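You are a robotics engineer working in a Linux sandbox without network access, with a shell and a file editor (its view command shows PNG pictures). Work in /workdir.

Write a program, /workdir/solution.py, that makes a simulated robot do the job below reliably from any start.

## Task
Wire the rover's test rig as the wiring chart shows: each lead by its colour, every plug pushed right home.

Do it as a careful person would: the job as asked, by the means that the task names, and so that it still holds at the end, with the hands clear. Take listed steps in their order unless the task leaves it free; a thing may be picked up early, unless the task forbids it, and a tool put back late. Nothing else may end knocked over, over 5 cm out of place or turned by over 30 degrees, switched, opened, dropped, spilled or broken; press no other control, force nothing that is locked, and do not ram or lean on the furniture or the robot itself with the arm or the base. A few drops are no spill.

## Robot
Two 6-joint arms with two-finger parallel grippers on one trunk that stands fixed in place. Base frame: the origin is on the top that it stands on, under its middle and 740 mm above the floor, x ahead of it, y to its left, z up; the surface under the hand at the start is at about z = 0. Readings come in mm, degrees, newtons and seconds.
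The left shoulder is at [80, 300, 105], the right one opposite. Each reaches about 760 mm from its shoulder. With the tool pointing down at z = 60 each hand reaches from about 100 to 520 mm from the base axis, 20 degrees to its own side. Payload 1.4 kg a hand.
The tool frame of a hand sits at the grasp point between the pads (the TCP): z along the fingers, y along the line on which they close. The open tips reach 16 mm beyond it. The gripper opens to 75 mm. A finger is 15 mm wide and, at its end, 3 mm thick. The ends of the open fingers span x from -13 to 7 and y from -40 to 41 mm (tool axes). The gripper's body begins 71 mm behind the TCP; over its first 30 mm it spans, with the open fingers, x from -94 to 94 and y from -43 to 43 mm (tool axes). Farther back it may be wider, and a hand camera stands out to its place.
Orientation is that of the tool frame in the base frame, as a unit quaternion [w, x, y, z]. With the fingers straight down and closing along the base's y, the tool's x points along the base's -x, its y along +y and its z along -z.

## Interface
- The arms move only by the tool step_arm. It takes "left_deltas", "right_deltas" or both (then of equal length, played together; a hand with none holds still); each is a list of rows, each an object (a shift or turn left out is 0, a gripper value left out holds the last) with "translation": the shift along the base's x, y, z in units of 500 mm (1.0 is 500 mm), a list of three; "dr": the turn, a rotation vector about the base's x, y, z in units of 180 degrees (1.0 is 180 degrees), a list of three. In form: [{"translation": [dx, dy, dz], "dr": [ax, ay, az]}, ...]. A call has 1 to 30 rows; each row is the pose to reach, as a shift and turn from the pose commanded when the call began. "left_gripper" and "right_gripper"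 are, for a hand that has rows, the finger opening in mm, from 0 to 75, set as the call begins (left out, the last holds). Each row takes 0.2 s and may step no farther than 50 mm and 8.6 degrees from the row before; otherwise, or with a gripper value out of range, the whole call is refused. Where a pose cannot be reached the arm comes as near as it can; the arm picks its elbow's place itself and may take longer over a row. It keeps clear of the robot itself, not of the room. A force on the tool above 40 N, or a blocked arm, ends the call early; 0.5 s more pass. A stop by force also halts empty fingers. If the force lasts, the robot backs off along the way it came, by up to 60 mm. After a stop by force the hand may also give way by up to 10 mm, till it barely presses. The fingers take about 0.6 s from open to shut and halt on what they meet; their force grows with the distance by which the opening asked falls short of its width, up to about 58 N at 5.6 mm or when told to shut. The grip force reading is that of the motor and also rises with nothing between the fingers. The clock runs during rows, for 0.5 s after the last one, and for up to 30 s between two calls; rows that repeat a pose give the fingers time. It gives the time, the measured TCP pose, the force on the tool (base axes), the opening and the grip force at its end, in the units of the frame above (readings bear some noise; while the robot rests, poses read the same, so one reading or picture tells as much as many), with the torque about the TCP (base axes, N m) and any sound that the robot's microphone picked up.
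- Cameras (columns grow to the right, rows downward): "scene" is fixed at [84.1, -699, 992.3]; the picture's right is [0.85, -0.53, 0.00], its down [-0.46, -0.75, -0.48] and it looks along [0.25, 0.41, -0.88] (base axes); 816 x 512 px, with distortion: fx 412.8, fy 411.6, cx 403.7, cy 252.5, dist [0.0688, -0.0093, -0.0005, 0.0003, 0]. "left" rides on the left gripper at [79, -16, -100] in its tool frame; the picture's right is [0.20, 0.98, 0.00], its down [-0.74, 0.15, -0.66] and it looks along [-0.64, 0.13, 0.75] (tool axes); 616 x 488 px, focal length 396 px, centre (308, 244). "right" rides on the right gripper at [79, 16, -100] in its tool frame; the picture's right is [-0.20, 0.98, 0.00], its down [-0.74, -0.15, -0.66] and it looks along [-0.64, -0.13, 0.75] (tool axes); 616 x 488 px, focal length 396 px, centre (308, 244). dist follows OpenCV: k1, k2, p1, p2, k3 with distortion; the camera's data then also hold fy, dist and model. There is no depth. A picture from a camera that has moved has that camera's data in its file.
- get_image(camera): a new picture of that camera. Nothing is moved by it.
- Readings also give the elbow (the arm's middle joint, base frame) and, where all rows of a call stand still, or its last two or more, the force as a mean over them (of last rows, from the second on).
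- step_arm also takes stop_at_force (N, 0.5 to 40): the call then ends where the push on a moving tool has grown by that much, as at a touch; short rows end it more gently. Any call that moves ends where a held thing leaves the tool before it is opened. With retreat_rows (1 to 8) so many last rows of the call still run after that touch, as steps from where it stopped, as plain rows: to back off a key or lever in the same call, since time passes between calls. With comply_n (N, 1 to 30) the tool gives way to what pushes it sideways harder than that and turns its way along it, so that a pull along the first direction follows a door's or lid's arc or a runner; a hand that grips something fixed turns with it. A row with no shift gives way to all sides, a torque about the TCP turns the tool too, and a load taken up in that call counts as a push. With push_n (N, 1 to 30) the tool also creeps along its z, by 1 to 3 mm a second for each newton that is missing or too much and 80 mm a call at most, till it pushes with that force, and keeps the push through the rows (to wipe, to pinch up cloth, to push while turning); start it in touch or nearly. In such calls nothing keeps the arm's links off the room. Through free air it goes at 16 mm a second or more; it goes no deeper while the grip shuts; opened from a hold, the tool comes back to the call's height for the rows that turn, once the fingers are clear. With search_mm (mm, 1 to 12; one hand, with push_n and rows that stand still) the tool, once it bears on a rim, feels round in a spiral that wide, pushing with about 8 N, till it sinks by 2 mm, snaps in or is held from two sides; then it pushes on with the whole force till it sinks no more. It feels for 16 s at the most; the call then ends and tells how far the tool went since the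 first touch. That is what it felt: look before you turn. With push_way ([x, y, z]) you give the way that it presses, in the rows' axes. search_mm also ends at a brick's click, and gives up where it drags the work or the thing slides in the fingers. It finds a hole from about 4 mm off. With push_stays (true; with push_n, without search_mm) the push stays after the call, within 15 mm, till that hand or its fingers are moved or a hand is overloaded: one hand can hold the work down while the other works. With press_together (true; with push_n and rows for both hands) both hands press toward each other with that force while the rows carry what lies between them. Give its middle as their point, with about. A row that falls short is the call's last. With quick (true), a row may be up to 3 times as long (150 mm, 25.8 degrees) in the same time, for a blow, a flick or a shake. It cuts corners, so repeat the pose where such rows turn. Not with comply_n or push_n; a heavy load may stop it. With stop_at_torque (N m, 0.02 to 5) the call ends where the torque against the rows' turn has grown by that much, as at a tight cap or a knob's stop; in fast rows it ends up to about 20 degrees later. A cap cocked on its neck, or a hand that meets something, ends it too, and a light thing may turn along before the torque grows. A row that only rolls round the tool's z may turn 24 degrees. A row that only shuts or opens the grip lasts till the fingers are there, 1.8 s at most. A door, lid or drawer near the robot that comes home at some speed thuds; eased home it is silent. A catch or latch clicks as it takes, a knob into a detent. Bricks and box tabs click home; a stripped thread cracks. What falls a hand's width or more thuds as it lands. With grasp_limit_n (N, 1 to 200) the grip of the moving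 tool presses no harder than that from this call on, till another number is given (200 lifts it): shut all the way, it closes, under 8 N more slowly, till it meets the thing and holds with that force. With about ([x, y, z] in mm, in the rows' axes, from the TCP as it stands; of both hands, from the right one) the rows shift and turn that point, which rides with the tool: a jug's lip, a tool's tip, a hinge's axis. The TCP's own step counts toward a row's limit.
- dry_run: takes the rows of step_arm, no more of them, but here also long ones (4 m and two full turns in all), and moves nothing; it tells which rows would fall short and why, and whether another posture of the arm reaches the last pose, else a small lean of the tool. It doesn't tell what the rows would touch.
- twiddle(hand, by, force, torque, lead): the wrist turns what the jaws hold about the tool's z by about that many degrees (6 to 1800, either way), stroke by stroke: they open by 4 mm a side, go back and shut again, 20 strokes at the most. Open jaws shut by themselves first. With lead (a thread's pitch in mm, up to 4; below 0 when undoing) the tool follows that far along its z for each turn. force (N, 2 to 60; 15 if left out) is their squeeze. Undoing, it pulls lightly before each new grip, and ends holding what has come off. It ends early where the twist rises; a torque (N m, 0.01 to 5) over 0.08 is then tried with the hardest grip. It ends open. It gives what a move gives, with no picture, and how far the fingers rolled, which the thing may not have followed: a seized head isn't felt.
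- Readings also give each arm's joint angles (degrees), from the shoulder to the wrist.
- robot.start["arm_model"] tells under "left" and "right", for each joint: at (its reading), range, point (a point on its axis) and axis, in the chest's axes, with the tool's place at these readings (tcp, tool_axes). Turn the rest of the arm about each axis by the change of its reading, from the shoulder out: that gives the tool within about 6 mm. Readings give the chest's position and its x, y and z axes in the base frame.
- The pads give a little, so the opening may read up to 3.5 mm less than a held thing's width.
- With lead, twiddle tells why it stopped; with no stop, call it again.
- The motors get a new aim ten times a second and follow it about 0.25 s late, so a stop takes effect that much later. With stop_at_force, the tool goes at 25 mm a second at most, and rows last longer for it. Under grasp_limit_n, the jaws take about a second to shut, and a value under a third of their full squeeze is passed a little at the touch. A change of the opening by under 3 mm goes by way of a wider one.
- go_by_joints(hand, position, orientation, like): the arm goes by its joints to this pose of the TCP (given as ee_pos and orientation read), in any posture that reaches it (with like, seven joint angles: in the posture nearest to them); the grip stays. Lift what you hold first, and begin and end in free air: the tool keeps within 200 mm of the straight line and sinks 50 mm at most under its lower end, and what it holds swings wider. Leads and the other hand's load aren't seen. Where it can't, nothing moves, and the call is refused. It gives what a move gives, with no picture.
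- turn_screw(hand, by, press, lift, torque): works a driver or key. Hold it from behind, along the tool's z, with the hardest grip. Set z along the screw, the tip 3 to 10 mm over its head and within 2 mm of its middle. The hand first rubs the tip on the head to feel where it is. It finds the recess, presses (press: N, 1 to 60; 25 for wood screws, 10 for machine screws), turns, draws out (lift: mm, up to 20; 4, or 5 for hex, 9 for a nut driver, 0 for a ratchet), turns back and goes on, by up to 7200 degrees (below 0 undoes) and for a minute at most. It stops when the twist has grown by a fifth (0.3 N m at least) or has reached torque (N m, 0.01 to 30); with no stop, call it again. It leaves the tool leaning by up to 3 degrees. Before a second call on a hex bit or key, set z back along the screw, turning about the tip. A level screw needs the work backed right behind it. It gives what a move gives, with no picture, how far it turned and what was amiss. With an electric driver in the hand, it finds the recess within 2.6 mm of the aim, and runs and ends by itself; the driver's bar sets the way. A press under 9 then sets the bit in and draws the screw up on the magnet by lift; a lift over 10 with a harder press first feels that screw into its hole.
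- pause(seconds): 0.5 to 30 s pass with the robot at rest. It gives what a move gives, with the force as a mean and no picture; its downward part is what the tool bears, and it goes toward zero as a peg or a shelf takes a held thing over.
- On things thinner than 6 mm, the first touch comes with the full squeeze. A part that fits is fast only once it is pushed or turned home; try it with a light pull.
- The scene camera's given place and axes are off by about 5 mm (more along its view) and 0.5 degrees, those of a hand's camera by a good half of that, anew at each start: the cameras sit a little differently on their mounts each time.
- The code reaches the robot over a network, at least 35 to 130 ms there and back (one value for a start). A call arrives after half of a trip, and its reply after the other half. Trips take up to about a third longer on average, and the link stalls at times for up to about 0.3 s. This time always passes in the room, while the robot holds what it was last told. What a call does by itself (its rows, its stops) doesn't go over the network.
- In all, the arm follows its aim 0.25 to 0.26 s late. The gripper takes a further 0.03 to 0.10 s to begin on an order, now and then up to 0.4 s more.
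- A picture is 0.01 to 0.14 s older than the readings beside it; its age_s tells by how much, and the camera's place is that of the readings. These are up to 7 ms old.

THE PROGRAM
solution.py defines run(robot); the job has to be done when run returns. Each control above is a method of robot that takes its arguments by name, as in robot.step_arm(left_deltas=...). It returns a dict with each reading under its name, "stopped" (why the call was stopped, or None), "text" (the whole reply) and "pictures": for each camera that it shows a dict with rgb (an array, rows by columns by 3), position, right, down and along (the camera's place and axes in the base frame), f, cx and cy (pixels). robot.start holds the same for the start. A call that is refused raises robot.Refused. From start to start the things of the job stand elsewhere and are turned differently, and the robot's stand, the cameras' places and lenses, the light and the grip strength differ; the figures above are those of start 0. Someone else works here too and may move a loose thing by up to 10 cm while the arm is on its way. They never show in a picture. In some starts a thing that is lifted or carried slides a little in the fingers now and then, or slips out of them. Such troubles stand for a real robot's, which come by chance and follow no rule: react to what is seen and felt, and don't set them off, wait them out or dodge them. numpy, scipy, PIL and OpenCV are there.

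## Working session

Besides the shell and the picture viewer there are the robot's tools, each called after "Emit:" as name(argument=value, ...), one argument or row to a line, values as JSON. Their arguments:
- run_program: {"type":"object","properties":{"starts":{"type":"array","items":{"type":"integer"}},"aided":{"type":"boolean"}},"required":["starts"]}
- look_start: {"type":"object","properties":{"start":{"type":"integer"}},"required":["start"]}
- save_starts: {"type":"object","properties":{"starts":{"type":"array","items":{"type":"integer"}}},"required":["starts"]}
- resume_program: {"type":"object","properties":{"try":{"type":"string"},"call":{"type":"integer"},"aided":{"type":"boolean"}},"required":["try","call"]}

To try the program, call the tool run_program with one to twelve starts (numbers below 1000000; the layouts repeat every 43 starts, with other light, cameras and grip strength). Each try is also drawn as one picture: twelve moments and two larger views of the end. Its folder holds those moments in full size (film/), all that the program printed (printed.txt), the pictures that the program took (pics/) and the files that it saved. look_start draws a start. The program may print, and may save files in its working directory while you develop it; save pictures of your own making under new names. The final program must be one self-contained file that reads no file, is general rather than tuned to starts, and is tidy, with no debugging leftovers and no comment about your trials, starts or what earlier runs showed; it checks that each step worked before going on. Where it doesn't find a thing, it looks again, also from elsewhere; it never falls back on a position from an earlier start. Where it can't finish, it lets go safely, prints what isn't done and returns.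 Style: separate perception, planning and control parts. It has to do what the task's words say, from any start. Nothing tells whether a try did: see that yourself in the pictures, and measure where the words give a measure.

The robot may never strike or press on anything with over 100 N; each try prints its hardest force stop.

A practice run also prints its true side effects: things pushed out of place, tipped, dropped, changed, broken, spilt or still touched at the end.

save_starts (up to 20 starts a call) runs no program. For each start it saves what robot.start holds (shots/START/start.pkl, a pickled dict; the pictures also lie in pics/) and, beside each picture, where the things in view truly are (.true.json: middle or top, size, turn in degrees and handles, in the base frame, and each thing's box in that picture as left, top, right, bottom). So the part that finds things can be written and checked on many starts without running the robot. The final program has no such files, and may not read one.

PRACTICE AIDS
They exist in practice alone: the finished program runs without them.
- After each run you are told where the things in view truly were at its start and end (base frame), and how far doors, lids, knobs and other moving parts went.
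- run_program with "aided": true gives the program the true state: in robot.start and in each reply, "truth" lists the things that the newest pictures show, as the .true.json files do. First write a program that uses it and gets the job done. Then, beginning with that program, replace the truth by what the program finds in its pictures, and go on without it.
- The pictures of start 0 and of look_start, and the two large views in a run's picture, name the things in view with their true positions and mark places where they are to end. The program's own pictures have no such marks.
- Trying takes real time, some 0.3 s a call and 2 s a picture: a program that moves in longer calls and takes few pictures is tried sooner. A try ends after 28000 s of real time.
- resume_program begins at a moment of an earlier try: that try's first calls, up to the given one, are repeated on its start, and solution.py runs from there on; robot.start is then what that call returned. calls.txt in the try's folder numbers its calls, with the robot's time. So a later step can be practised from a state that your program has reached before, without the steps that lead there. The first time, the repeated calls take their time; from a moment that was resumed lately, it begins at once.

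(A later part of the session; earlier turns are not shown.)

```bash
cd /workdir; cat src/10_geometry.py src/20_kinematics.py src/30_view.py
```

```text
"""Wire the rover's test rig as its chart shows.

The arm nearest the rig picks a plug up where it lies, swivels it in a light grip against
the rig's edge until it points along the fingers, aims it with the hand camera and pushes it
home. The other arm only brings leads within reach. The soft arms are calibrated on the
rig's sockets and labels as the work goes on.

Lengths are in mm, angles in degrees, forces in N.
"""
from dataclasses import dataclass
from itertools import product

import cv2
import numpy as np
from scipy.optimize import least_squares
from scipy.spatial.transform import Rotation

# ======================================================================================
# Geometry
# ======================================================================================

UP = np.array([0., 0., 1.])
ORIGIN = np.zeros(3)
FINGERS_DOWN = np.diag([-1., 1., -1.])


def vec(*values):
    return np.array(values, float)


def norm(v):
    return float(np.linalg.norm(v))


def unit(v):
    return np.asarray(v, float) / max(norm(v), 1e-9)


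def sin(angle):
    return np.sin(np.radians(angle))


def cos(angle):
    return np.cos(np.radians(angle))


def angle_of(y, x):
    return np.degrees(np.arctan2(y, x))


def wrap(angle):
    return (angle + 180) % 360 - 180


def heading(v):
    return float(angle_of(v[1], v[0]))


def level(yaw):
    """The level unit vector with this heading."""
    return vec(cos(yaw), sin(yaw), 0)


def rot_x(angle):
    c, s = cos(angle), sin(angle)
    return np.array([[1, 0, 0], [0, c, -s], [0, s, c]])


def rot_y(angle):
    c, s = cos(angle), sin(angle)
    return np.array([[c, 0, s], [0, 1, 0], [-s, 0, c]])


def rot_z(angle):
    c, s = cos(angle), sin(angle)
    return np.array([[c, -s, 0], [s, c, 0], [0, 0, 1]])


def rot(turn):
    """The matrix of a rotation vector."""
    return cv2.Rodrigues(np.radians(np.asarray(turn, float)))[0]


def turn_of(matrix):
    """The rotation vector of a matrix."""
    return Rotation.from_matrix(matrix).as_rotvec(degrees=True)


def hand_axes(yaw, tilt):
    """Tool axes with the camera facing along yaw and the fingers tilted ahead from straight down."""
    return rot_z(yaw) @ rot_y(-tilt) @ FINGERS_DOWN


@dataclass
class Pose:
    """A frame: its origin and its axes as columns."""
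    p: np.ndarray
    R: np.ndarray

    @classmethod
    def placing(cls, point, place, axes):
        """The pose with these axes that has its own `point` at `place`."""
        return cls(np.asarray(place, float) - axes @ point, axes)

    def __matmul__(self, other):
        return Pose(self.at(other.p), self.R @ other.R)

    def at(self, points):
        return np.asarray(points, float) @ self.R.T + self.p

    def local(self, points):
        return (np.asarray(points, float) - self.p) @ self.R

    def inverse(self):
        return Pose(self.local(ORIGIN), self.R.T)

    def shifted(self, shift):
        return Pose(self.p + shift, self.R)

    def towards(self, other, share, about=ORIGIN):
        """A pose on the way to another, on which the point `about` goes straight."""
        axes = rot(turn_of(other.R @ self.R.T) * share) @ self.R
        return Pose.placing(about, self.at(about) * (1 - share) + other.at(about) * share, axes)


# ======================================================================================
# The robot's build
# ======================================================================================

SIDES = ("left", "right")
MIRROR = {"left": -1, "right": 1}
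FOOT = {"left": vec(60, 300, 0), "right": vec(60, -300, 0)}
SHOULDER = vec(20, 0, 105)
UPPER_ARM = vec(0, 0, 264)
FOREARM = vec(245, 0, 60)
WRIST_DROP = 74
WRIST_TO_TCP = vec(44, 0, 166.3)
JOINT_MIN = vec(-148, -88, 2, -88, 2, -118)
JOINT_MAX = vec(173, 118, 175, 88, 178, 118)
STIFFNESS = vec(80, 80, 80, 10, 10, 10)          # N m per radian
FINGER_APEX = vec(5, 1.2, 15.3)                  # as the camera sees it; y from the pad's face
FINGER_HULL = np.array([[6, 0, 16], [6, 3, 16], [-8, 0, 16], [-8, 3, 16], [6, 8, -16], [6, 23, -50],
                        [6, 0, -72], [6, 24, -72], [-60, 0, -40], [-60, 18, -40]], float)


def skeleton(side, q):
    """Shoulder, elbow, forearm's end and wrist, and the tool's pose, at these joint angles."""
    m = MIRROR[side]
    turret = rot_z(m * q[0])
    shoulder = FOOT[side] + turret @ SHOULDER
    elbow = shoulder + turret @ rot_y(q[1]) @ UPPER_ARM
    knuckle = elbow + turret @ rot_y(q[1] + q[2] - 90) @ FOREARM
    hang = turret @ rot_y(q[1] + q[2] + q[3] - 180)
    wrist = knuckle - WRIST_DROP * hang[:, 2]
    axes = hang @ rot_x(m * (90 - q[4])) @ rot_z(-m * q[5]) @ FINGERS_DOWN
    return np.array([shoulder, elbow, knuckle, wrist]), Pose(wrist + axes @ WRIST_TO_TCP, axes)


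def forward(side, q):
    return skeleton(side, q)[1]


def inverse(side, pose):
    """The elbow-up joint angles for a tool pose, whatever their limits; None if it is too far."""
    m = MIRROR[side]
    wrist = pose.at(-WRIST_TO_TCP) - FOOT[side]
    azimuth = heading(wrist)
    axes = rot_z(-azimuth) @ pose.R
    lean = np.degrees(np.arcsin(np.clip(axes[1, 2], -1, 1)))
    pitch = angle_of(-axes[0, 2], -axes[2, 2])
    roll = heading((rot_x(-lean) @ rot_y(-pitch) @ axes @ FINGERS_DOWN)[:, 0])
    out = norm(wrist[:2]) + WRIST_DROP * sin(pitch) - SHOULDER[0]
    up = wrist[2] + WRIST_DROP * cos(pitch) - SHOULDER[2]
    span, upper, fore = np.hypot(out, up), norm(UPPER_ARM), norm(FOREARM)
    if not 20 < span < upper + fore:
        return None
    line = angle_of(out, up)
    shoulder = line - np.degrees(np.arccos((upper ** 2 + span ** 2 - fore ** 2) / (2 * upper * span)))
    slope = line + np.degrees(np.arccos((fore ** 2 + span ** 2 - upper ** 2) / (2 * fore * span)))
    elbow = slope - angle_of(FOREARM[0], FOREARM[2]) + 90 - shoulder
    return vec(m * azimuth, shoulder, elbow, pitch - shoulder - elbow + 180, 90 - m * lean, -m * roll)


def jacobian(side, q, point):
    """How a point of the tool moves with each joint, in mm per degree."""
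    here = forward(side, q).at(point)
    return np.array([(forward(side, q + step).at(point) - here) / 0.01 for step in np.eye(6) * 0.01]).T


def tool_reading(reply, side):
    w, x, y, z = reply[side + "_orientation"]
    return Pose(vec(*reply[side + "_ee_pos"]), Rotation.from_quat([x, y, z, w]).as_matrix())


def camera_reading(picture):
    axes = np.array([picture["right"], picture["down"], picture["along"]], float).T
    return Pose(vec(*picture["position"]), Rotation.from_matrix(axes).as_matrix())


# ======================================================================================
# Perception: pictures
# ======================================================================================

class View:
    """A hand camera's picture, with the tool's pose and the camera's place on the tool."""

    def __init__(self, picture, side, joints, mount, opening):
        self.rgb = picture["rgb"].astype(np.float32)
        self.grey = self.rgb.mean(axis=2)
        self.f = picture["f"]
        self.centre = vec(picture["cx"], picture["cy"]) - 0.5
        self.side, self.joints, self.mount, self.opening = side, joints, mount, opening
        self.tool = forward(side, joints)
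        self.clear = self._beside_hand()
        self.maps = {}

    @property
    def camera(self):
        return self.tool @ self.mount

    def project(self, points, camera=None):
        seen = (camera or self.camera).local(points)
        return seen[..., :2] / np.maximum(seen[..., 2:], 1) * self.f + self.centre

    def rays(self, pixels, camera=None):
        flat = (np.asarray(pixels, float) - self.centre) / self.f
        return np.concatenate([flat, np.ones_like(flat[..., :1])], axis=-1) @ (camera or self.camera).R.T

    def on_level(self, pixels, height):
        """Where the pixels' rays meet a level plane."""
        eye, rays = self.camera.p, self.rays(pixels)
        return eye + rays * (height - eye[2]) / np.minimum(rays[..., 2:], -1e-3)

    def sample(self, image, points, camera=None):
        """The image's values at a grid of points; zero outside the picture."""
        pixels = np.clip(self.project(points, camera), -9, 9999).astype(np.float32)
        return cv2.remap(image, pixels[..., 0], pixels[..., 1], cv2.INTER_LINEAR)

    def _beside_hand(self):
        """One where the picture shows the room, zero where it shows the gripper."""
        mask = np.ones(self.grey.shape, np.float32)
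        parts = [(FINGER_HULL + vec(0, self.opening / 2, 0)) * vec(1, way, 1) for way in (-1, 1)]
        fingers = [part[rows] for part in parts for rows in ([0, 1, 2, 3, 4, 8], [0, 4, 5, 6, 7, 8, 9])]
        palm = np.array([[8, y, z] for y in (-70, 70) for z in (-63, -95)], float)
        for part in fingers + [palm]:
            outline = np.clip(self.project(part, self.mount), -2000, 2000).astype(np.int32)
            cv2.fillConvexPoly(mask, cv2.convexHull(outline), 0)
        return mask


def grid(first, second, height=0.):
    """Level points in rows of `second` and columns of `first`."""
    a, b = np.meshgrid(first, second)
    return np.stack([a, b, np.full_like(a, height, dtype=float)], axis=-1)


def peaks(score, radius, count, least):
    """Columns and rows of the highest local maxima."""
    tops = (score >= cv2.dilate(score, np.ones((2 * radius + 1,) * 2, np.uint8))) & (score > least)
    rows, cols = np.nonzero(tops)
    best = np.argsort(-score[rows, cols])[:count]
    return list(zip(cols[best], rows[best]))


def fine_peak(score, col, row):
    """A peak's column and row to a fraction of a cell."""
    def vertex(three):
        if len(three) < 3:
            return 0
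        return np.clip(0.5 * (three[0] - three[2]) / (three[0] - 2 * three[1] + three[2] - 1e-9), -1, 1)
    return vec(col + vertex(score[row, max(col - 1, 0):col + 2]), row + vertex(score[max(row - 1, 0):row + 2, col]))


def measure_mount(view):
    """The camera's true place on the tool, from the open fingers' tips; None if they do not stand out."""
    across, along = np.arange(-12, 12, 0.2), np.arange(14, -14, -0.2)
    tips, pixels = [], []
    for way in (-1, 1):
        tip = (FINGER_APEX + vec(0, view.opening / 2, 0)) * vec(1, way, 1)
        points = tip + grid(across, along)[..., [2, 0, 1]]
        patch = view.sample(view.rgb.max(axis=2), points, view.mount)
        finger = patch < (np.median(patch) + np.percentile(patch[-20:], 10)) / 2
        _, parts = cv2.connectedComponents(finger.astype(np.uint8))
        finger = parts == np.argmax(np.bincount(parts[-1][finger[-1]], minlength=1))
        widths = finger.sum(axis=1) * 0.2
        top = len(widths) - int(np.argmax(widths[::-1] < 1))
        if not (10 < top < len(widths) - 21 and 1.2 < widths[top + 5] < 4.5 and 2.2 < widths[top + 20] < 7):
            return None
        tips.append(tip)
        pixels.append(view.project(points[top, int(np.nonzero(finger[top + 5])[0].mean())], view.mount))
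    fit = least_squares(lambda shift: np.r_[
        (view.project(tips, view.mount.shifted(shift)) - pixels).ravel(), shift / 6], ORIGIN)
    return view.mount.shifted(fit.x) if fit.cost < 6 else None
```

```bash
cd /workdir; cat src/32_rig.py src/34_plugs.py src/36_chart.py
```

```text
# ======================================================================================
# Perception: the rig
# ======================================================================================
# The rig's frame lies on the table under the hub's middle socket: x along the hub from A
# to E, y from the hub to the devices.

TOP = 39.5
PLATE_TOP = 15.5
PLATE_HALF, PLATE_FRONT, PLATE_BACK = 170, -41, 160
HUB_HALF, HUB_FRONT, HUB_BACK = 95, -28, 15
SOCKETS = np.array([[(i - 2) * pitch, row, TOP] for pitch, row in ((36, 0), (66, 82)) for i in range(5)])
SOCKET_NAMES = ("A", "B", "C", "D", "E", "LEFT MOTOR", "RANGE SENSOR", "TILT SENSOR", "LIGHT STRIP", "RIGHT MOTOR")
LABELS = np.array([s + vec(0, -17, 0) for s in SOCKETS[:5]]
                  + [s + vec(half, -17, 0) for s in SOCKETS[5:] for half in (-9, 9)])
MARKS = np.vstack([SOCKETS, LABELS])
RING_RADIUS = 2.55
CELL = 0.5
LABEL_GRID = grid(np.arange(-9, 9.1, CELL), np.arange(-8, 8.1, CELL))


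def ring_score(grey):
    """How much each cell of a top view looks like the middle of a socket's bright ring."""
    def mean(image, weights):
        return cv2.filter2D(image, -1, (weights / weights.sum()).astype(np.float32))
    cells = grid(*[np.arange(-7, 7.1, CELL)] * 2)
    radius, angle = np.linalg.norm(cells, axis=2), angle_of(cells[..., 1], cells[..., 0])
    light = np.log(grey + 12)
    contrasts = []
    for middle in range(0, 360, 45):
        sector = np.clip(1 - np.abs(wrap(angle - middle)) / 45, 0, 1)
        contrasts.append(mean(light, sector * np.exp(-((radius - RING_RADIUS) / 0.5) ** 2))
                         - mean(light, sector * np.exp(-((radius - 4.6) / 0.7) ** 2)))
    around = 1. * ((radius > 4.3) & (radius < 6.5))
    clutter = np.sqrt(np.maximum(mean(light ** 2, around) - mean(light, around) ** 2, 0))
    return np.sort(contrasts, axis=0)[:4].mean(axis=0) - 2 * clutter


def ring_middle(view, rig, spot):
    """A ring's middle in the rig's frame, refined from a spot near it."""
    cells = grid(*[np.arange(-30, 31) * 0.2] * 2)
    radius = np.linalg.norm(cells, axis=2)[8:-8, 8:-8]
    ring = np.exp(-((radius - RING_RADIUS) / 0.55) ** 2) - 0.5 * np.exp(-((radius - 3.8) / 0.55) ** 2)
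    light = np.log(view.sample(view.grey, rig.at(spot + cells)) + 12)
    match = cv2.matchTemplate(light, (ring - ring.mean()).astype(np.float32), cv2.TM_CCORR)
    return spot + np.r_[(fine_peak(match, *cv2.minMaxLoc(match)[3]) - 8) * 0.2, 0]


def consensus(candidates, tolerance):
    """The largest set of (mark, spot) candidates that one shift, turn and slight scaling explains."""
    if len(candidates) < 3:
        return []
    index = np.array([mark for mark, _ in candidates])
    model = MARKS[index, 0] + 1j * MARKS[index, 1]
    seen = np.array([complex(*spot[:2]) for _, spot in candidates])
    a, b = np.nonzero(np.triu(np.abs(model[:, None] - model) > 30))
    factor = (seen[b] - seen[a]) / (model[b] - model[a])
    sound = (np.abs(np.abs(factor) - 1) < 0.15) & (np.abs(np.angle(factor, deg=True)) < 50)
    if not sound.any():
        return []
    miss = np.abs(seen[a[sound], None] + factor[sound, None] * (model - model[a[sound], None]) - seen)
    best = miss[np.argmax(np.clip(1 - (miss / tolerance) ** 2, 0, 1).sum(axis=1))]
    return list({index[i]: candidates[i] for i in np.argsort(-best) if best[i] < tolerance}.values())


class RigMarks:
    """Finds the socket rings, and the printed labels once it has seen them."""

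    def __init__(self):
        self.labels = {}

    def learn(self, view, rig):
        """Keep each label's look from the sharpest picture that shows it whole."""
        for i, middle in enumerate(LABELS):
            points = rig.at(middle + LABEL_GRID)
            if view.sample(view.clear, points).min() < 1:
                continue
            area = abs(cv2.contourArea(view.project(points[[0, 0, -1, -1], [0, -1, -1, 0]]).astype(np.float32)))
            if area > self.labels.get(i, (0, None))[0]:
                self.labels[i] = area, view.sample(view.grey, points)

    def find(self, view, rig, reach):
        """The marks seen within `reach` of where they are expected: their indices and pixels."""
        us, vs = np.arange(-165 - reach, 165 + reach, CELL), np.arange(-32 - reach, 95 + reach, CELL)
        cells = grid(us, vs, TOP)
        grey, clear = (view.sample(image, rig.at(cells)) for image in (view.grey, view.clear))
        rings = [cells[row, col] for col, row in peaks(ring_score(grey) * (clear > 0.99), 8, 20, 0.05)]
        candidates = [(i, spot) for i, socket in enumerate(SOCKETS) for spot in rings if norm(spot - socket) < reach]
        half = np.array(LABEL_GRID.shape[1::-1]) // 2
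        for i, (_, label) in self.labels.items():
            middle = np.round((LABELS[i, :2] - cells[0, 0, :2]) / CELL).astype(int)
            low = middle - half - int(reach / CELL)
            high = middle + half + int(reach / CELL) + 1
            match = cv2.matchTemplate(grey[low[1]:high[1], low[0]:high[0]], label, cv2.TM_CCOEFF_NORMED)
            for col, row in peaks(match, 8, 1 if reach < 20 else 4, 0.8 if reach < 20 else 0.6):
                spot = cells[0, 0] + np.r_[(fine_peak(match, col, row) + low + half) * CELL, 0]
                if view.sample(view.clear, rig.at(spot + LABEL_GRID)).mean() > 0.97:
                    candidates.append((len(SOCKETS) + i, spot))
        found = consensus(candidates, 2 if reach < 20 else 5)
        spots = [ring_middle(view, rig, spot) if i < len(SOCKETS) else spot for i, spot in found]
        return np.array([i for i, _ in found], int), view.project(rig.at(np.reshape(spots, (-1, 3))))


class Calibration:
    """A Kalman filter over the rig's pose and over what lies between each arm's readings and its tool."""

    OFFSET, SLACK, FOOT_SHIFT, FOOT_TURN, TOOL_SHIFT, TOOL_TURN = (
        slice(0, 6), slice(6, 12), slice(12, 15), slice(15, 18), slice(18, 21), slice(21, 24))
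    ARM_SPREAD = np.r_[2, 1.5, 2, 2.5, 2.5, 3, [0.22] * 6, [5] * 3, [0.7] * 3, [2.5] * 3, [0.4] * 3]
    RIG_SPREAD = vec(150, 150, 30)
    ARM = {"left": np.arange(3, 27), "right": np.arange(27, 51)}
    PIXEL_NOISE = 0.3

    def __init__(self):
        self.state = np.zeros(51)
        self.covariance = np.diag(np.r_[self.RIG_SPREAD, self.ARM_SPREAD, self.ARM_SPREAD] ** 2)
        self.last_joints = {side: np.zeros(6) for side in SIDES}

    @property
    def rig(self):
        return self._rig(self.state)

    def guess_rig(self, pose):
        self.state[:3] = pose.p[0], pose.p[1], heading(pose.R[:, 0])

    def tool(self, side, joints, state=None):
        """The tool's true pose at these joint readings."""
        foot, offset, tool = self._errors(side, self.state if state is None else state)
        return foot @ forward(side, joints + offset) @ tool

    def joints(self, side, pose):
        """The joint readings at which the tool truly has this pose, or None."""
        foot, offset, tool = self._errors(side, self.state)
        q = inverse(side, foot.inverse() @ pose @ tool.inverse())
        return None if q is None else q - offset

    def update(self, view, marks, pixels, rig_moved=False):
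        """Take in the marks seen in a picture; tell whether they made sense."""
        used = np.r_[0, 1, 2, self.ARM[view.side]]
        state, covariance = self._aged(view, rig_moved)

        def predict(x):
            camera = self.tool(view.side, view.joints, x) @ view.mount
            return view.project(self._rig(x).at(MARKS[marks]), camera).ravel()

        x, noise = state.copy(), np.full(2 * len(marks), self.PIXEL_NOISE)
        for step in range(5):
            expected = predict(x)
            miss = pixels.ravel() - expected
            if step > 1:
                noise = self.PIXEL_NOISE * np.maximum(1, np.linalg.norm(miss.reshape(-1, 2), axis=1) / 0.6).repeat(2)
            slope = np.zeros((len(miss), len(x)))
            slope[:, used] = np.array([(predict(x + 0.01 * np.eye(len(x))[i]) - expected) / 0.01 for i in used]).T
            gain = covariance @ slope.T @ np.linalg.inv(slope @ covariance @ slope.T + np.diag(noise ** 2))
            x = state + gain @ (miss + slope @ (x - state))
        change = (x - state)[used]
        surprise = change @ np.linalg.solve(covariance[np.ix_(used, used)], change)
        if np.median(np.abs(pixels.ravel() - predict(x))) > 1 or surprise > 150:
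            return False
        self.state, self.covariance = x, covariance - gain @ slope @ covariance
        self.last_joints[view.side] = view.joints
        return True

    def _aged(self, view, rig_moved):
        """The estimate before a picture: the joints' slack is drawn anew as they move, and the rig may creep."""
        slack = self.ARM[view.side][self.SLACK]
        kept = np.ones(len(self.state))
        kept[slack] = 0.9 * np.exp(-np.abs(view.joints - self.last_joints[view.side]) / 2)
        fresh = np.zeros(len(self.state))
        fresh[slack] = (1 - kept[slack] ** 2) * self.ARM_SPREAD[self.SLACK] ** 2
        fresh[:3] = (self.RIG_SPREAD if rig_moved else vec(0.3, 0.3, 0.1)) ** 2
        return self.state * kept, self.covariance * np.outer(kept, kept) + np.diag(fresh)

    @staticmethod
    def _rig(state):
        return Pose(vec(state[0], state[1], 0), rot_z(state[2]))

    def _errors(self, side, state):
        x = state[self.ARM[side]]
        foot = Pose.placing(FOOT[side], FOOT[side] + x[self.FOOT_SHIFT], rot(x[self.FOOT_TURN]))
        return foot, x[self.OFFSET] + x[self.SLACK], Pose(x[self.TOOL_SHIFT], rot(x[self.TOOL_TURN]))


# ======================================================================================
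# Perception: loose plugs
# ======================================================================================
# Places on a plug are told by their distance behind the body's front face.

COLOURS = ("red", "green", "blue", "yellow", "white")
PIN_LENGTH, PIN_RADIUS, BODY_RADIUS = 14, 1.75, 6
GRIP_SPOT = 16
OUTLINE = (((0, 6), (25, 6), (28, 4.5)), ((28, 3.7), (37, 2.5)), ((37, 1.75), (46, 1.75)))
AROUND = np.stack([cos(np.arange(0, 360, 10)), sin(np.arange(0, 360, 10))], axis=1)


@dataclass(eq=False)
class Plug:
    """Where a plug is to be gripped, and the way its pin points."""
    colour: str
    middle: np.ndarray
    axis: np.ndarray
    score: float = 0.

    def point(self, behind):
        return self.middle + np.multiply.outer(GRIP_SPOT - np.asarray(behind, float), self.axis)

    @property
    def tip(self):
        return self.point(-PIN_LENGTH)

    @property
    def yaw(self):
        return heading(self.axis)

    @property
    def dip(self):
        return float(np.degrees(np.arcsin(np.clip(-self.axis[2], -1, 1))))

    @property
    def lowest(self):
        rim = self.point([0, 25])[:, 2].min() - BODY_RADIUS * cos(self.dip)
        return min(rim, self.point(PIN_RADIUS - PIN_LENGTH)[2] - PIN_RADIUS)


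def plug_axis(yaw, dip):
    return level(yaw) * cos(dip) - UP * sin(dip)


def ramp(values, low, high):
    return np.clip((values - low) / (high - low), 0, 1)


def surroundings(view):
    """The picture with small things and the gripper painted over."""
    small, clear = (cv2.resize(image, None, fx=0.25, fy=0.25, interpolation=cv2.INTER_AREA)
                    for image in (view.rgb, view.clear))
    hidden = cv2.dilate((clear < 1).astype(np.uint8), np.ones((3, 3)))
    filled = cv2.inpaint(small.astype(np.uint8), hidden, 3, cv2.INPAINT_TELEA)
    return cv2.resize(cv2.medianBlur(filled, 19), view.grey.shape[::-1]).astype(np.float32)


def colour_map(view, colour):
    """How surely each pixel shows this colour; white is what stands out in blue from its surroundings."""
    if colour not in view.maps:
        red, green, blue = np.log(cv2.GaussianBlur(view.rgb, (0, 0), 0.7) + 6).transpose(2, 0, 1)
        ground_red, _, ground_blue = np.log(surroundings(view) + 6).transpose(2, 0, 1)
        shade = np.clip(ground_red - ground_blue - 0.55, 0, 0.45)
        red, blue = red - 0.3 * shade, blue + 0.7 * shade
        if colour == "red":
            share = ramp(red - green, 0.42, 0.8)
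        elif colour == "green":
            share = ramp(green - np.maximum(red, blue), 0.02, 0.22)
        elif colour == "blue":
            share = ramp(blue - red, 0, 0.3) * ramp(blue - green, 0, 0.12)
        elif colour == "yellow":
            share = ramp(green - blue, 0.8, 1.2) * ramp(red - green, -0.15, 0) * ramp(red - green, 0.65, 0.5)
        else:
            cooler = blue - red - shade - np.minimum(ground_blue - ground_red, -0.4)
            share = (ramp(blue - 0.7 * shade - ground_blue, 0.06, 0.26) * ramp(cooler, 0.02, 0.12)
                     * ramp(blue - red, 0.3, 0.1))
        view.maps[colour] = (share * view.clear).astype(np.float32)
    return view.maps[colour]


def outline_distance(view, plug, pixels):
    """Each pixel's distance outside the plug's outline, in pixels."""
    camera = view.camera
    first = unit(np.cross(plug.axis, camera.p - plug.middle))
    spokes = np.array([ORIGIN, first, np.cross(plug.axis, first)])
    way = unit(np.diff(view.project([plug.middle, plug.middle + first], camera), axis=0)[0])
    normals = AROUND @ np.array([way, [-way[1], way[0]]])
    along = pixels @ normals.T
    distances = []
    for part in OUTLINE:
        behind, radius = np.array(part, float).T
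        circles = view.project(plug.point(behind)[:, None] + spokes * radius[:, None, None], camera) @ normals.T
        extent = circles[:, 0] + np.hypot(circles[:, 1] - circles[:, 0], circles[:, 2] - circles[:, 0])
        distances.append((along - extent.max(axis=0)).max(axis=1))
    return np.min(distances, axis=0)


def pixels_round(view, plug):
    """The pixels on and near a plug that the gripper does not hide, and the step between them."""
    scale = view.f / norm(plug.middle - view.camera.p)
    ends, step = view.project(plug.point([-4, 46])), max(1, int(scale))
    low = np.maximum(ends.min(axis=0) - 12 * scale, 0)
    high = np.minimum(ends.max(axis=0) + 12 * scale, view.grey.shape[::-1])
    pixels = grid(*[np.arange(int(a), int(b), step) for a, b in zip(low, high)])[..., :2].reshape(-1, 2).astype(int)
    pixels = pixels[view.clear[pixels[:, 1], pixels[:, 0]] > 0]
    return pixels[outline_distance(view, plug, pixels) < 4 * scale], step


def shows(view, plug):
    return view.sample(view.clear, plug.point([[-3, 4, 12, 20, 28, 36]])).min() > 0.5


def likeness(view, plug):
    """How well a picture's colours fill the plug's outline and no more, up to 1; 0 if it is partly hidden."""
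    if not shows(view, plug):
        return 0.
    pixels, _ = pixels_round(view, plug)
    inside = outline_distance(view, plug, pixels) < 0
    seen = colour_map(view, plug.colour)[pixels[:, 1], pixels[:, 0]]
    return float(seen[inside].sum() / (inside.sum() + seen[~inside].sum()))


def fit_plug(views, plug, ground, tethered, height_doubt):
    """Fit a plug that rests on the ground to its pictures; the last picture is trusted to be placed right."""
    spots = [pixels_round(view, plug) for view in views]
    seen = [colour_map(view, plug.colour)[pixels[:, 1], pixels[:, 0]] for view, (pixels, _) in zip(views, spots)]
    dip, dip_doubt = (30, 20) if tethered else (0, 2.5)

    def moved(x):
        return Plug(plug.colour, plug.middle + x[:3], plug_axis(plug.yaw + x[3], plug.dip + x[4]))

    def misfit(x):
        trial, slips = moved(x), np.r_[x[6:], 0, 0].reshape(-1, 2)
        parts = [[(trial.lowest - ground) / height_doubt, (trial.dip - dip) / dip_doubt, x[5] / 0.6], x[6:] / 4]
        for view, (pixels, step), colours, slip in zip(views, spots, seen, slips):
            inside = 0.5 - 0.5 * np.tanh((outline_distance(view, trial, pixels + slip) + x[5]) / 1.5)
            parts.append(0.4 * step * (inside - colours))
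        return np.concatenate(parts)

    fitted = moved(least_squares(misfit, np.zeros(4 + 2 * len(views)), max_nfev=15, ftol=1e-3).x)
    fitted.score = likeness(views[-1], fitted)
    return fitted


def rough_plug(view, colour, pixel, ground, tethered):
    """The best of many ways to lay a plug through a pixel, and its score."""
    colours = cv2.GaussianBlur(colour_map(view, colour), (0, 0), 1)
    inner = [(s, w) for s in (2, 8, 14, 20, 24) for w in (-4, 0, 4)] + [(s, 0) for s in (29, 33, 37, 41, 45)]
    outer = [(s, w) for s in (0, 8, 16, 24, 32, 38) for w in (-9, 9)] + [(s, w) for s in (-8, -13) for w in (-4, 0, 4)]
    behind, aside = np.array(inner + outer, float).T
    weights = np.r_[np.ones(len(inner)) / len(inner), -np.ones(len(outer)) / len(outer)]
    plugs = []
    for dip in (0, 20, 40) if tethered else (0,):
        height = ground - Plug(colour, ORIGIN, plug_axis(0, dip)).lowest
        spot = view.on_level(pixel, height)
        plugs += [Plug(colour, spot + level(yaw) * shift, plug_axis(yaw, dip))
                  for yaw in range(0, 360, 12) for shift in (-12, -7, -2, 3)]
    eye = view.camera.p
    points = np.array([p.point(behind) + np.outer(aside, unit(np.cross(p.axis, eye - p.middle))) for p in plugs])
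    scores = view.sample(colours, points) @ weights
    return plugs[int(np.argmax(scores))], scores.max()


def find_plugs(view, colour, ground_at, tethered, height_doubt):
    """The loose plugs of a colour in a picture, best first.

    `ground_at` gives the height that a plug would rest on at a place, or None where none can lie.
    """
    blob = cv2.morphologyEx((colour_map(view, colour) > 0.5).astype(np.uint8), cv2.MORPH_CLOSE, np.ones((3, 3)))
    thickness = cv2.GaussianBlur(cv2.distanceTransform(blob, cv2.DIST_L2, 5), (0, 0), 1)
    found, tried = [], []
    for col, row in peaks(thickness, 6, 40, 2):
        spot = view.on_level((col, row), BODY_RADIUS)
        distance, ground = norm(spot - view.camera.p), ground_at(spot)
        if ground is None or distance > 600 or not 3.2 < thickness[row, col] * distance / view.f < 11:
            continue
        if any(norm(spot - other) < 12 for other in tried):
            continue
        tried.append(spot)
        plug, score = rough_plug(view, colour, (col, row), ground, tethered)
        if score < 0.45:
            continue
        found.append(fit_plug([view], plug, ground, tethered, height_doubt))
    found.sort(key=lambda plug: -plug.score)
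    return [plug for i, plug in enumerate(found)
            if plug.score > 0.62 and all(norm(plug.middle - other.middle) > 14 for other in found[:i])]


CHART_HALF, CHART_HEIGHT = 210, 280
```

```bash
cd /workdir; cat src/50_room.py src/52_planner.py
```

```text
# ======================================================================================
# Planning: the room
# ======================================================================================

LEAD_LENGTH = 292                 # from one plug's grip spot to the other's
ARCH_TOP = 170
ROOM_LEFT, ROOM_BACK = 600, 725   # the side wall from the rig's middle, the back wall from the robot
GRIP_OPENING = 28
GRIP_POINT = vec(1, 0, 10.5)      # between the pads, in the tool frame
RIG_BOXES = ([((-PLATE_HALF, PLATE_FRONT, 0), (PLATE_HALF, PLATE_BACK, PLATE_TOP)),
              ((-HUB_HALF, HUB_FRONT, 0), (HUB_HALF, HUB_BACK, TOP))]
             + [((u - 23, 54, 0), (u + 23, 150, 43)) for u in SOCKETS[5:, 0]])
FINGER_BALLS = np.array([[2, 1, 13, 3], [-5, 1, 13, 3], [-4, 2, 0, 7], [-18, 2, -3, 8], [-4, 4, -18, 10],
                         [-32, 3, -15, 9], [-46, 4, -27, 11], [-8, 9, -42, 15], [-60, 5, -40, 13]], float)
HAND_BALLS = np.array([[x, y, -76, 24] for x in (-74, -42, -10) for y in (-22, 22)] + [[-44, 0, -120, 48]], float)


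def box_distances(points, boxes):
    """Each point's distance from the nearest of some boxes, below zero inside."""
    low, high = np.array(boxes, float).transpose(1, 0, 2)
    beyond = np.maximum(low - points[:, None], points[:, None] - high)
    return (np.linalg.norm(np.maximum(beyond, 0), axis=2) + np.minimum(beyond.max(axis=2), 0)).min(axis=1)


def post_distances(points, foot, radius, height):
    out, over = np.linalg.norm(points[:, :2] - foot[:2], axis=1) - radius, points[:, 2] - height
    return np.hypot(np.maximum(out, 0), np.maximum(over, 0)) + np.minimum(np.maximum(out, over), 0)


class Room:
    """What stands on the table, as far as it is known."""

    def __init__(self, calibration):
        self.calibration = calibration
        self.chart = None
        self.seated = {}
        self.plugs = {colour: [] for colour in COLOURS}

    @property
    def rig(self):
        return self.calibration.rig

    def anchor(self, colour):
        """The socket that holds this lead, or None."""
        return next((socket for socket, held in self.seated.items() if held == colour), None)

    def ground_at(self, spot):
        """The height of what a loose plug would rest on; None where there is no room for one."""
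        u, v, _ = local = self.rig.local(spot)
        if box_distances(local[None], RIG_BOXES[1:])[0] < 0 or self._chart_distances(spot[None])[0] < 5:
            return None
        if spot[0] > ROOM_BACK or spot[1] > self.rig.p[1] + ROOM_LEFT + 30:
            return None
        return PLATE_TOP if abs(u) < PLATE_HALF and PLATE_FRONT < v < PLATE_BACK else 0.

    def in_sight(self, eye, spot):
        points = np.linspace(eye, spot + 5 * UP, 50)
        return min(self._chart_distances(points).min(), self._rig_distances(points, 1).min()) > 0

    def distances(self, points):
        """How far points are from the rig with its seated plugs, the chart, the walls and the robot's feet."""
        return np.min([self._rig_distances(points), self._chart_distances(points) - 12,
                       self.rig.p[1] + ROOM_LEFT - points[:, 1], ROOM_BACK - points[:, 0],
                       post_distances(points, ORIGIN, 55, 80), post_distances(points, ORIGIN, 30, 900),
                       *[post_distances(points, FOOT[side], 36, 150) for side in SIDES]], axis=0)

    def balls(self, side, q):
        """The hand and the arm as balls: their middles and radii."""
        fingers = FINGER_BALLS + vec(0, GRIP_OPENING / 2, 0, 0)
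        camera = vec(86, 17 * MIRROR[side], -108, 26)
        hand = np.vstack([fingers, fingers * vec(1, -1, 1, 1), HAND_BALLS, camera])
        _, elbow, knuckle, wrist = skeleton(side, q)[0]
        middles = np.vstack([self.calibration.tool(side, q).at(hand[:, :3]), elbow, knuckle, wrist])
        return middles, np.r_[hand[:, 3], 55, 50, 45]

    def clearance(self, side, q, in_passing=False):
        """The gap round an arm. In passing, it also stays over the leads on the table and on the rig."""
        middles, radii = self.balls(side, q)
        gaps = self.distances(middles) - radii
        gaps = np.minimum(gaps, middles[:, 2] - radii + np.where(radii < 20, 20, 0))
        if in_passing:
            gaps = np.minimum(gaps, middles[:, 2] - radii - 15)
            if self.seated:
                ends = SOCKETS[list(self.seated)]
                arches = [(ends.min(axis=0) - 15, np.r_[ends.max(axis=0)[:2] + 15, ARCH_TOP])]
                gaps = np.minimum(gaps, box_distances(self.rig.local(middles), arches) - radii)
        return float(gaps.min())

    def crowding(self, colour, spot):
        """How far a spot is from the other loose leads."""
        points = [np.linspace(ends[0].tip, ends[-1].tip if len(ends) > 1 else ends[0].point(200), 60)
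                  for other, ends in self.plugs.items() if other != colour and ends]
        return np.linalg.norm(np.vstack(points)[:, :2] - spot[:2], axis=1).min() if points else np.inf

    def _rig_distances(self, points, first_box=0):
        plugs = [(SOCKETS[i] - 7, SOCKETS[i] + vec(7, 7, 38)) for i in self.seated]
        return box_distances(self.rig.local(points), RIG_BOXES[first_box:] + plugs)

    def _chart_distances(self, points):
        if self.chart is None:
            return box_distances(self.rig.local(points), [((-300, 200, 0), (300, 450, 270))])
        return box_distances(self.chart.local(points), [((-CHART_HALF, 0, -80), (CHART_HALF, 190, CHART_HEIGHT))])


# ======================================================================================
# Planning: poses and ways
# ======================================================================================
# A held plug's slant is the angle from the fingers to its pin, above zero toward the camera.
# It is picked up at a slant well below zero and swivelled to WORK_SLANT, where the camera
# sees the pin and the hand, tilted by as much, holds the plug upright.

WORK_SLANT = 20
SWIVEL_LEAN = 48
TIP_ARM = GRIP_SPOT + PIN_LENGTH - PIN_RADIUS


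@dataclass
class Grasp:
    side: str
    tilt: float
    pin_away: bool
    for_work: bool = True
    cost: float = 0.

    def pose(self, plug):
        return Pose.placing(GRIP_POINT, plug.middle, hand_axes(plug.yaw + (0 if self.pin_away else 180), self.tilt))

    def slant(self, plug):
        return self.tilt + (plug.dip - 90 if self.pin_away else 90 - plug.dip)


@dataclass
class Swivel:
    """The hand's way round a pin that bears on an upright face of the rig."""
    contact: np.ndarray
    yaw: float
    slant: float
    last_tilt: float

    def pose(self, share):
        first_tilt = min(self.slant + SWIVEL_LEAN, self.last_tilt)
        tilt = first_tilt + (self.last_tilt - first_tilt) * share
        lean = tilt - (self.slant + (WORK_SLANT - self.slant) * share)
        tip = self.contact - level(self.yaw) * PIN_RADIUS + UP * 3 * share
        return Pose.placing(GRIP_POINT, tip - TIP_ARM * plug_axis(self.yaw, 90 - lean), hand_axes(self.yaw, tilt))


class Planner:
    """Chooses poses and ways that the arms can take. A little chance makes a second try differ from the first."""

    def __init__(self, room):
        self.room, self.calibration = room, room.calibration
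        self.chance = np.random.default_rng(0)

    def joints(self, side, pose, gap=2., in_passing=False):
        """The joint readings for a pose that the arm can take with this gap round it, else None."""
        q = self.calibration.joints(side, pose)
        if q is None or min((q - JOINT_MIN).min(), (JOINT_MAX - q).min()) < 3.5 or q[2] < 25:
            return None
        if norm(skeleton(side, q)[0][3, :2] - FOOT[side][:2]) < 45:
            return None
        return q if self.room.clearance(side, q, in_passing) >= gap else None

    def can(self, side, *poses):
        return all(self.joints(side, pose) is not None for pose in poses)

    def cheapest(self, options, allowed, dither=0.3):
        """The cheapest of some (cost, option) pairs that is allowed, or None."""
        ranked = sorted(options, key=lambda option: option[0] + dither * self.chance.random())
        return next((option for _, option in ranked if allowed(option)), None)

    @staticmethod
    def aloft(q):
        """The joints of the arm drawn up and in, facing the way it does."""
        return vec(q[0], -2, 72, 80, 90, q[5])

    def route(self, side, start, goal):
        """Joint waypoints for an empty hand, over everything."""
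        up, down = (self._raised(side, q, (120, 80, 40)) for q in (start, goal))
        return self._freest(side, start, goal, [
            [], [up], [down], [up, down], [up, self.aloft(goal), down], [up, self.aloft(start), down],
            [up, self.aloft(start), self.aloft(goal), down]])

    def towing_route(self, side, start, goal):
        """Joint waypoints for a hand that tows a lead: low, and round the rig's front if need be."""
        up, down = (self._raised(side, q, (60, 40, 20)) for q in (start, goal))
        halfway = self.calibration.tool(side, (up + down) / 2)
        detours = [self.joints(side, Pose(self.room.rig.at(vec(u, v, 95)), halfway.R))
                   for u, v in sorted(product((-190, -120, 120, 190), (-70, -110)),
                                      key=lambda spot: norm(self.room.rig.at(vec(*spot, 95)) - halfway.p))[:4]]
        return self._freest(side, start, goal, [[up, down]] + [[up, q, down] for q in detours if q is not None])

    def _raised(self, side, q, rises):
        pose = self.calibration.tool(side, q)
        tries = (self.joints(side, pose.shifted(UP * rise), -20) for rise in rises)
        return next((higher for higher in tries if higher is not None), q)

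    def _freest(self, side, start, goal, detours):
        """The first way that leaves as much room as its ends do, else the roomiest."""
        def room_left(way):
            points = np.vstack([np.linspace(a, b, 2 + int(np.abs(b - a).max() / 4)) for a, b in zip(way, way[1:])])
            return min(weight * (self.room.clearance(side, q, passing) - needs[passing])
                       for q in points for passing, weight in ((False, 10), (True, 1)))

        needs = {passing: min(15, *[self.room.clearance(side, q, passing) - 2 for q in (start, goal)])
                 for passing in (False, True)}
        ways = [[start, *between, goal] for between in detours]
        return (next((way for way in ways if room_left(way) >= 0), None) or max(ways, key=room_left))[1:]

    def viewpoint(self, side, mount, spot, distance, facing=None, lowest=50):
        """A pose whose camera sees a spot beyond the fingertips, from about this far and as steeply as can be."""
        sight = mount.R @ unit(vec(0, -0.3, 1))
        ahead = heading(spot - FOOT[side]) if facing is None else facing
        options = [(abs(np.log(far)) * 5 + abs(tilt) / 14 + abs(turn) / (70 if facing is None else 25),
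                    Pose.placing(mount.p + sight * distance * far, spot, hand_axes(ahead + turn, tilt)))
                   for far in (0.8, 1, 1.2, 1.5) for tilt in (-10, 0, 10, 20, 30, 42)
                   for turn in (0, -25, 25, -50, 50, -80, 80, -120, 120, 180)]
        return self.cheapest(options, lambda pose: (
            pose.p[2] > lowest and self.joints(side, pose, 12, True) is not None
            and self.room.in_sight(pose.at(mount.p), spot)))

    def grasp(self, side, plug, for_work, ways=(True, False)):
        """The best way for an arm to pick a plug up, or None. For work, its pin must point away from the camera."""
        best_tilt = 33 if plug.dip < 15 else 0
        options = []
        for pin_away, tilt in product((True,) if for_work else ways, (-18, -9, 0, 9, 18, 26, 33, 40)):
            grasp = Grasp(side, tilt, pin_away, for_work)
            grasp.cost = abs(tilt - (best_tilt if for_work else 5)) / (10 if for_work else 30)
            if not for_work or grasp.slant(plug) > -74:
                options.append((grasp.cost, grasp))

        def allowed(grasp):
            pose = grasp.pose(plug)
            return self.can(side, *[pose.shifted(UP * rise) for rise in (0, 50)])
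        return self.cheapest(options, allowed)

    def regrasp(self, grasp, plug):
        """The same kind of grasp, for a plug that is now known better."""
        return self.grasp(grasp.side, plug, grasp.for_work, (grasp.pin_away,))

    def swivel(self, side, plug, slant):
        """Where a plug picked up at this slant is best swivelled."""
        rig, anchor = self.room.rig, self.room.anchor(plug.colour)
        faces = ([(vec(u, PLATE_FRONT, 7), 90) for u in (-150, -135, -120, 120, 135, 150)]
                 + [(vec(u, HUB_FRONT, 28), 90) for u in range(-72, 73, 18)]
                 + [(vec(-way * PLATE_HALF, v, 7), 90 - 90 * way) for way in (-1, 1) for v in (-20, 10)])
        options = []
        for (spot, facing), turn, tilt in product(faces, (0, -15, 15), (28, 20, 12)):
            swivel = Swivel(rig.at(spot), heading(rig.R[:, 0]) + facing + turn, slant, tilt)
            stretch = 0 if anchor is None else max(0, norm(spot - SOCKETS[anchor]) - 110)
            cost = norm(swivel.contact - plug.middle) / 120 + stretch / 25 + abs(turn) / 15 + (28 - tilt) / 10
            options.append((cost, swivel))
        return self.cheapest(options, lambda swivel: self.can(
            side, swivel.pose(0).shifted(UP * 45), *[swivel.pose(share) for share in (0, 0.5, 1)]))

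    def relay(self, worker, ends):
        """For a lead that the worker cannot take: which end to move, how, and where to lay it."""
        rig = self.room.rig
        options = []
        for side, end in product(SIDES, ends):
            grasp = self.grasp(side, end, False)
            if grasp is None:
                continue
            other = next((e for e in ends if e is not end), None)
            tail = other.middle if other else end.point(GRIP_SPOT + LEAD_LENGTH)
            wing = np.sign(rig.local(end.middle)[0])
            for u, v, yaw in product(range(230, 500, 45), range(-190, 260, 45), range(0, 360, 20)):
                laid = Plug(end.colour, rig.at(vec(wing * u, v, BODY_RADIUS)), level(yaw))
                back = tail - laid.middle
                dragged = Plug(end.colour, laid.middle + unit(back) * min(norm(back), LEAD_LENGTH), unit(back))
                cost = (grasp.cost + norm(laid.middle - end.middle) / 150 + abs(wrap(yaw - heading(-back))) / 30
                        + max(0, LEAD_LENGTH - 20 - norm(back)) / 40 + (u - 230) / 300
                        + max(0, 20 - self.room.crowding(end.colour, end.middle)) / 8)
                options.append((cost, (end, grasp, laid, dragged if norm(back) > LEAD_LENGTH + 40 else None)))

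        def handy(plug):
            further = Plug(plug.colour, plug.middle + 25 * unit(plug.middle - FOOT[worker]) * vec(1, 1, 0), plug.axis)
            turned = [Plug(plug.colour, plug.middle, level(plug.yaw + turn)) for turn in (-20, 20)]
            return (self.room.crowding(plug.colour, plug.middle) > 35 and all(
                self.can(worker, Grasp(worker, 30, True).pose(p).shifted(UP * 30)) for p in [further] + turned))

        def allowed(option):
            _, grasp, laid, dragged = option
            pose = grasp.pose(laid)
            return (self.can(grasp.side, pose, pose.shifted(UP * 50)) and self.room.distances(laid.tip[None])[0] > 25
                    and (handy(laid) or dragged is not None and handy(dragged)))
        return self.cheapest(options, allowed)
```

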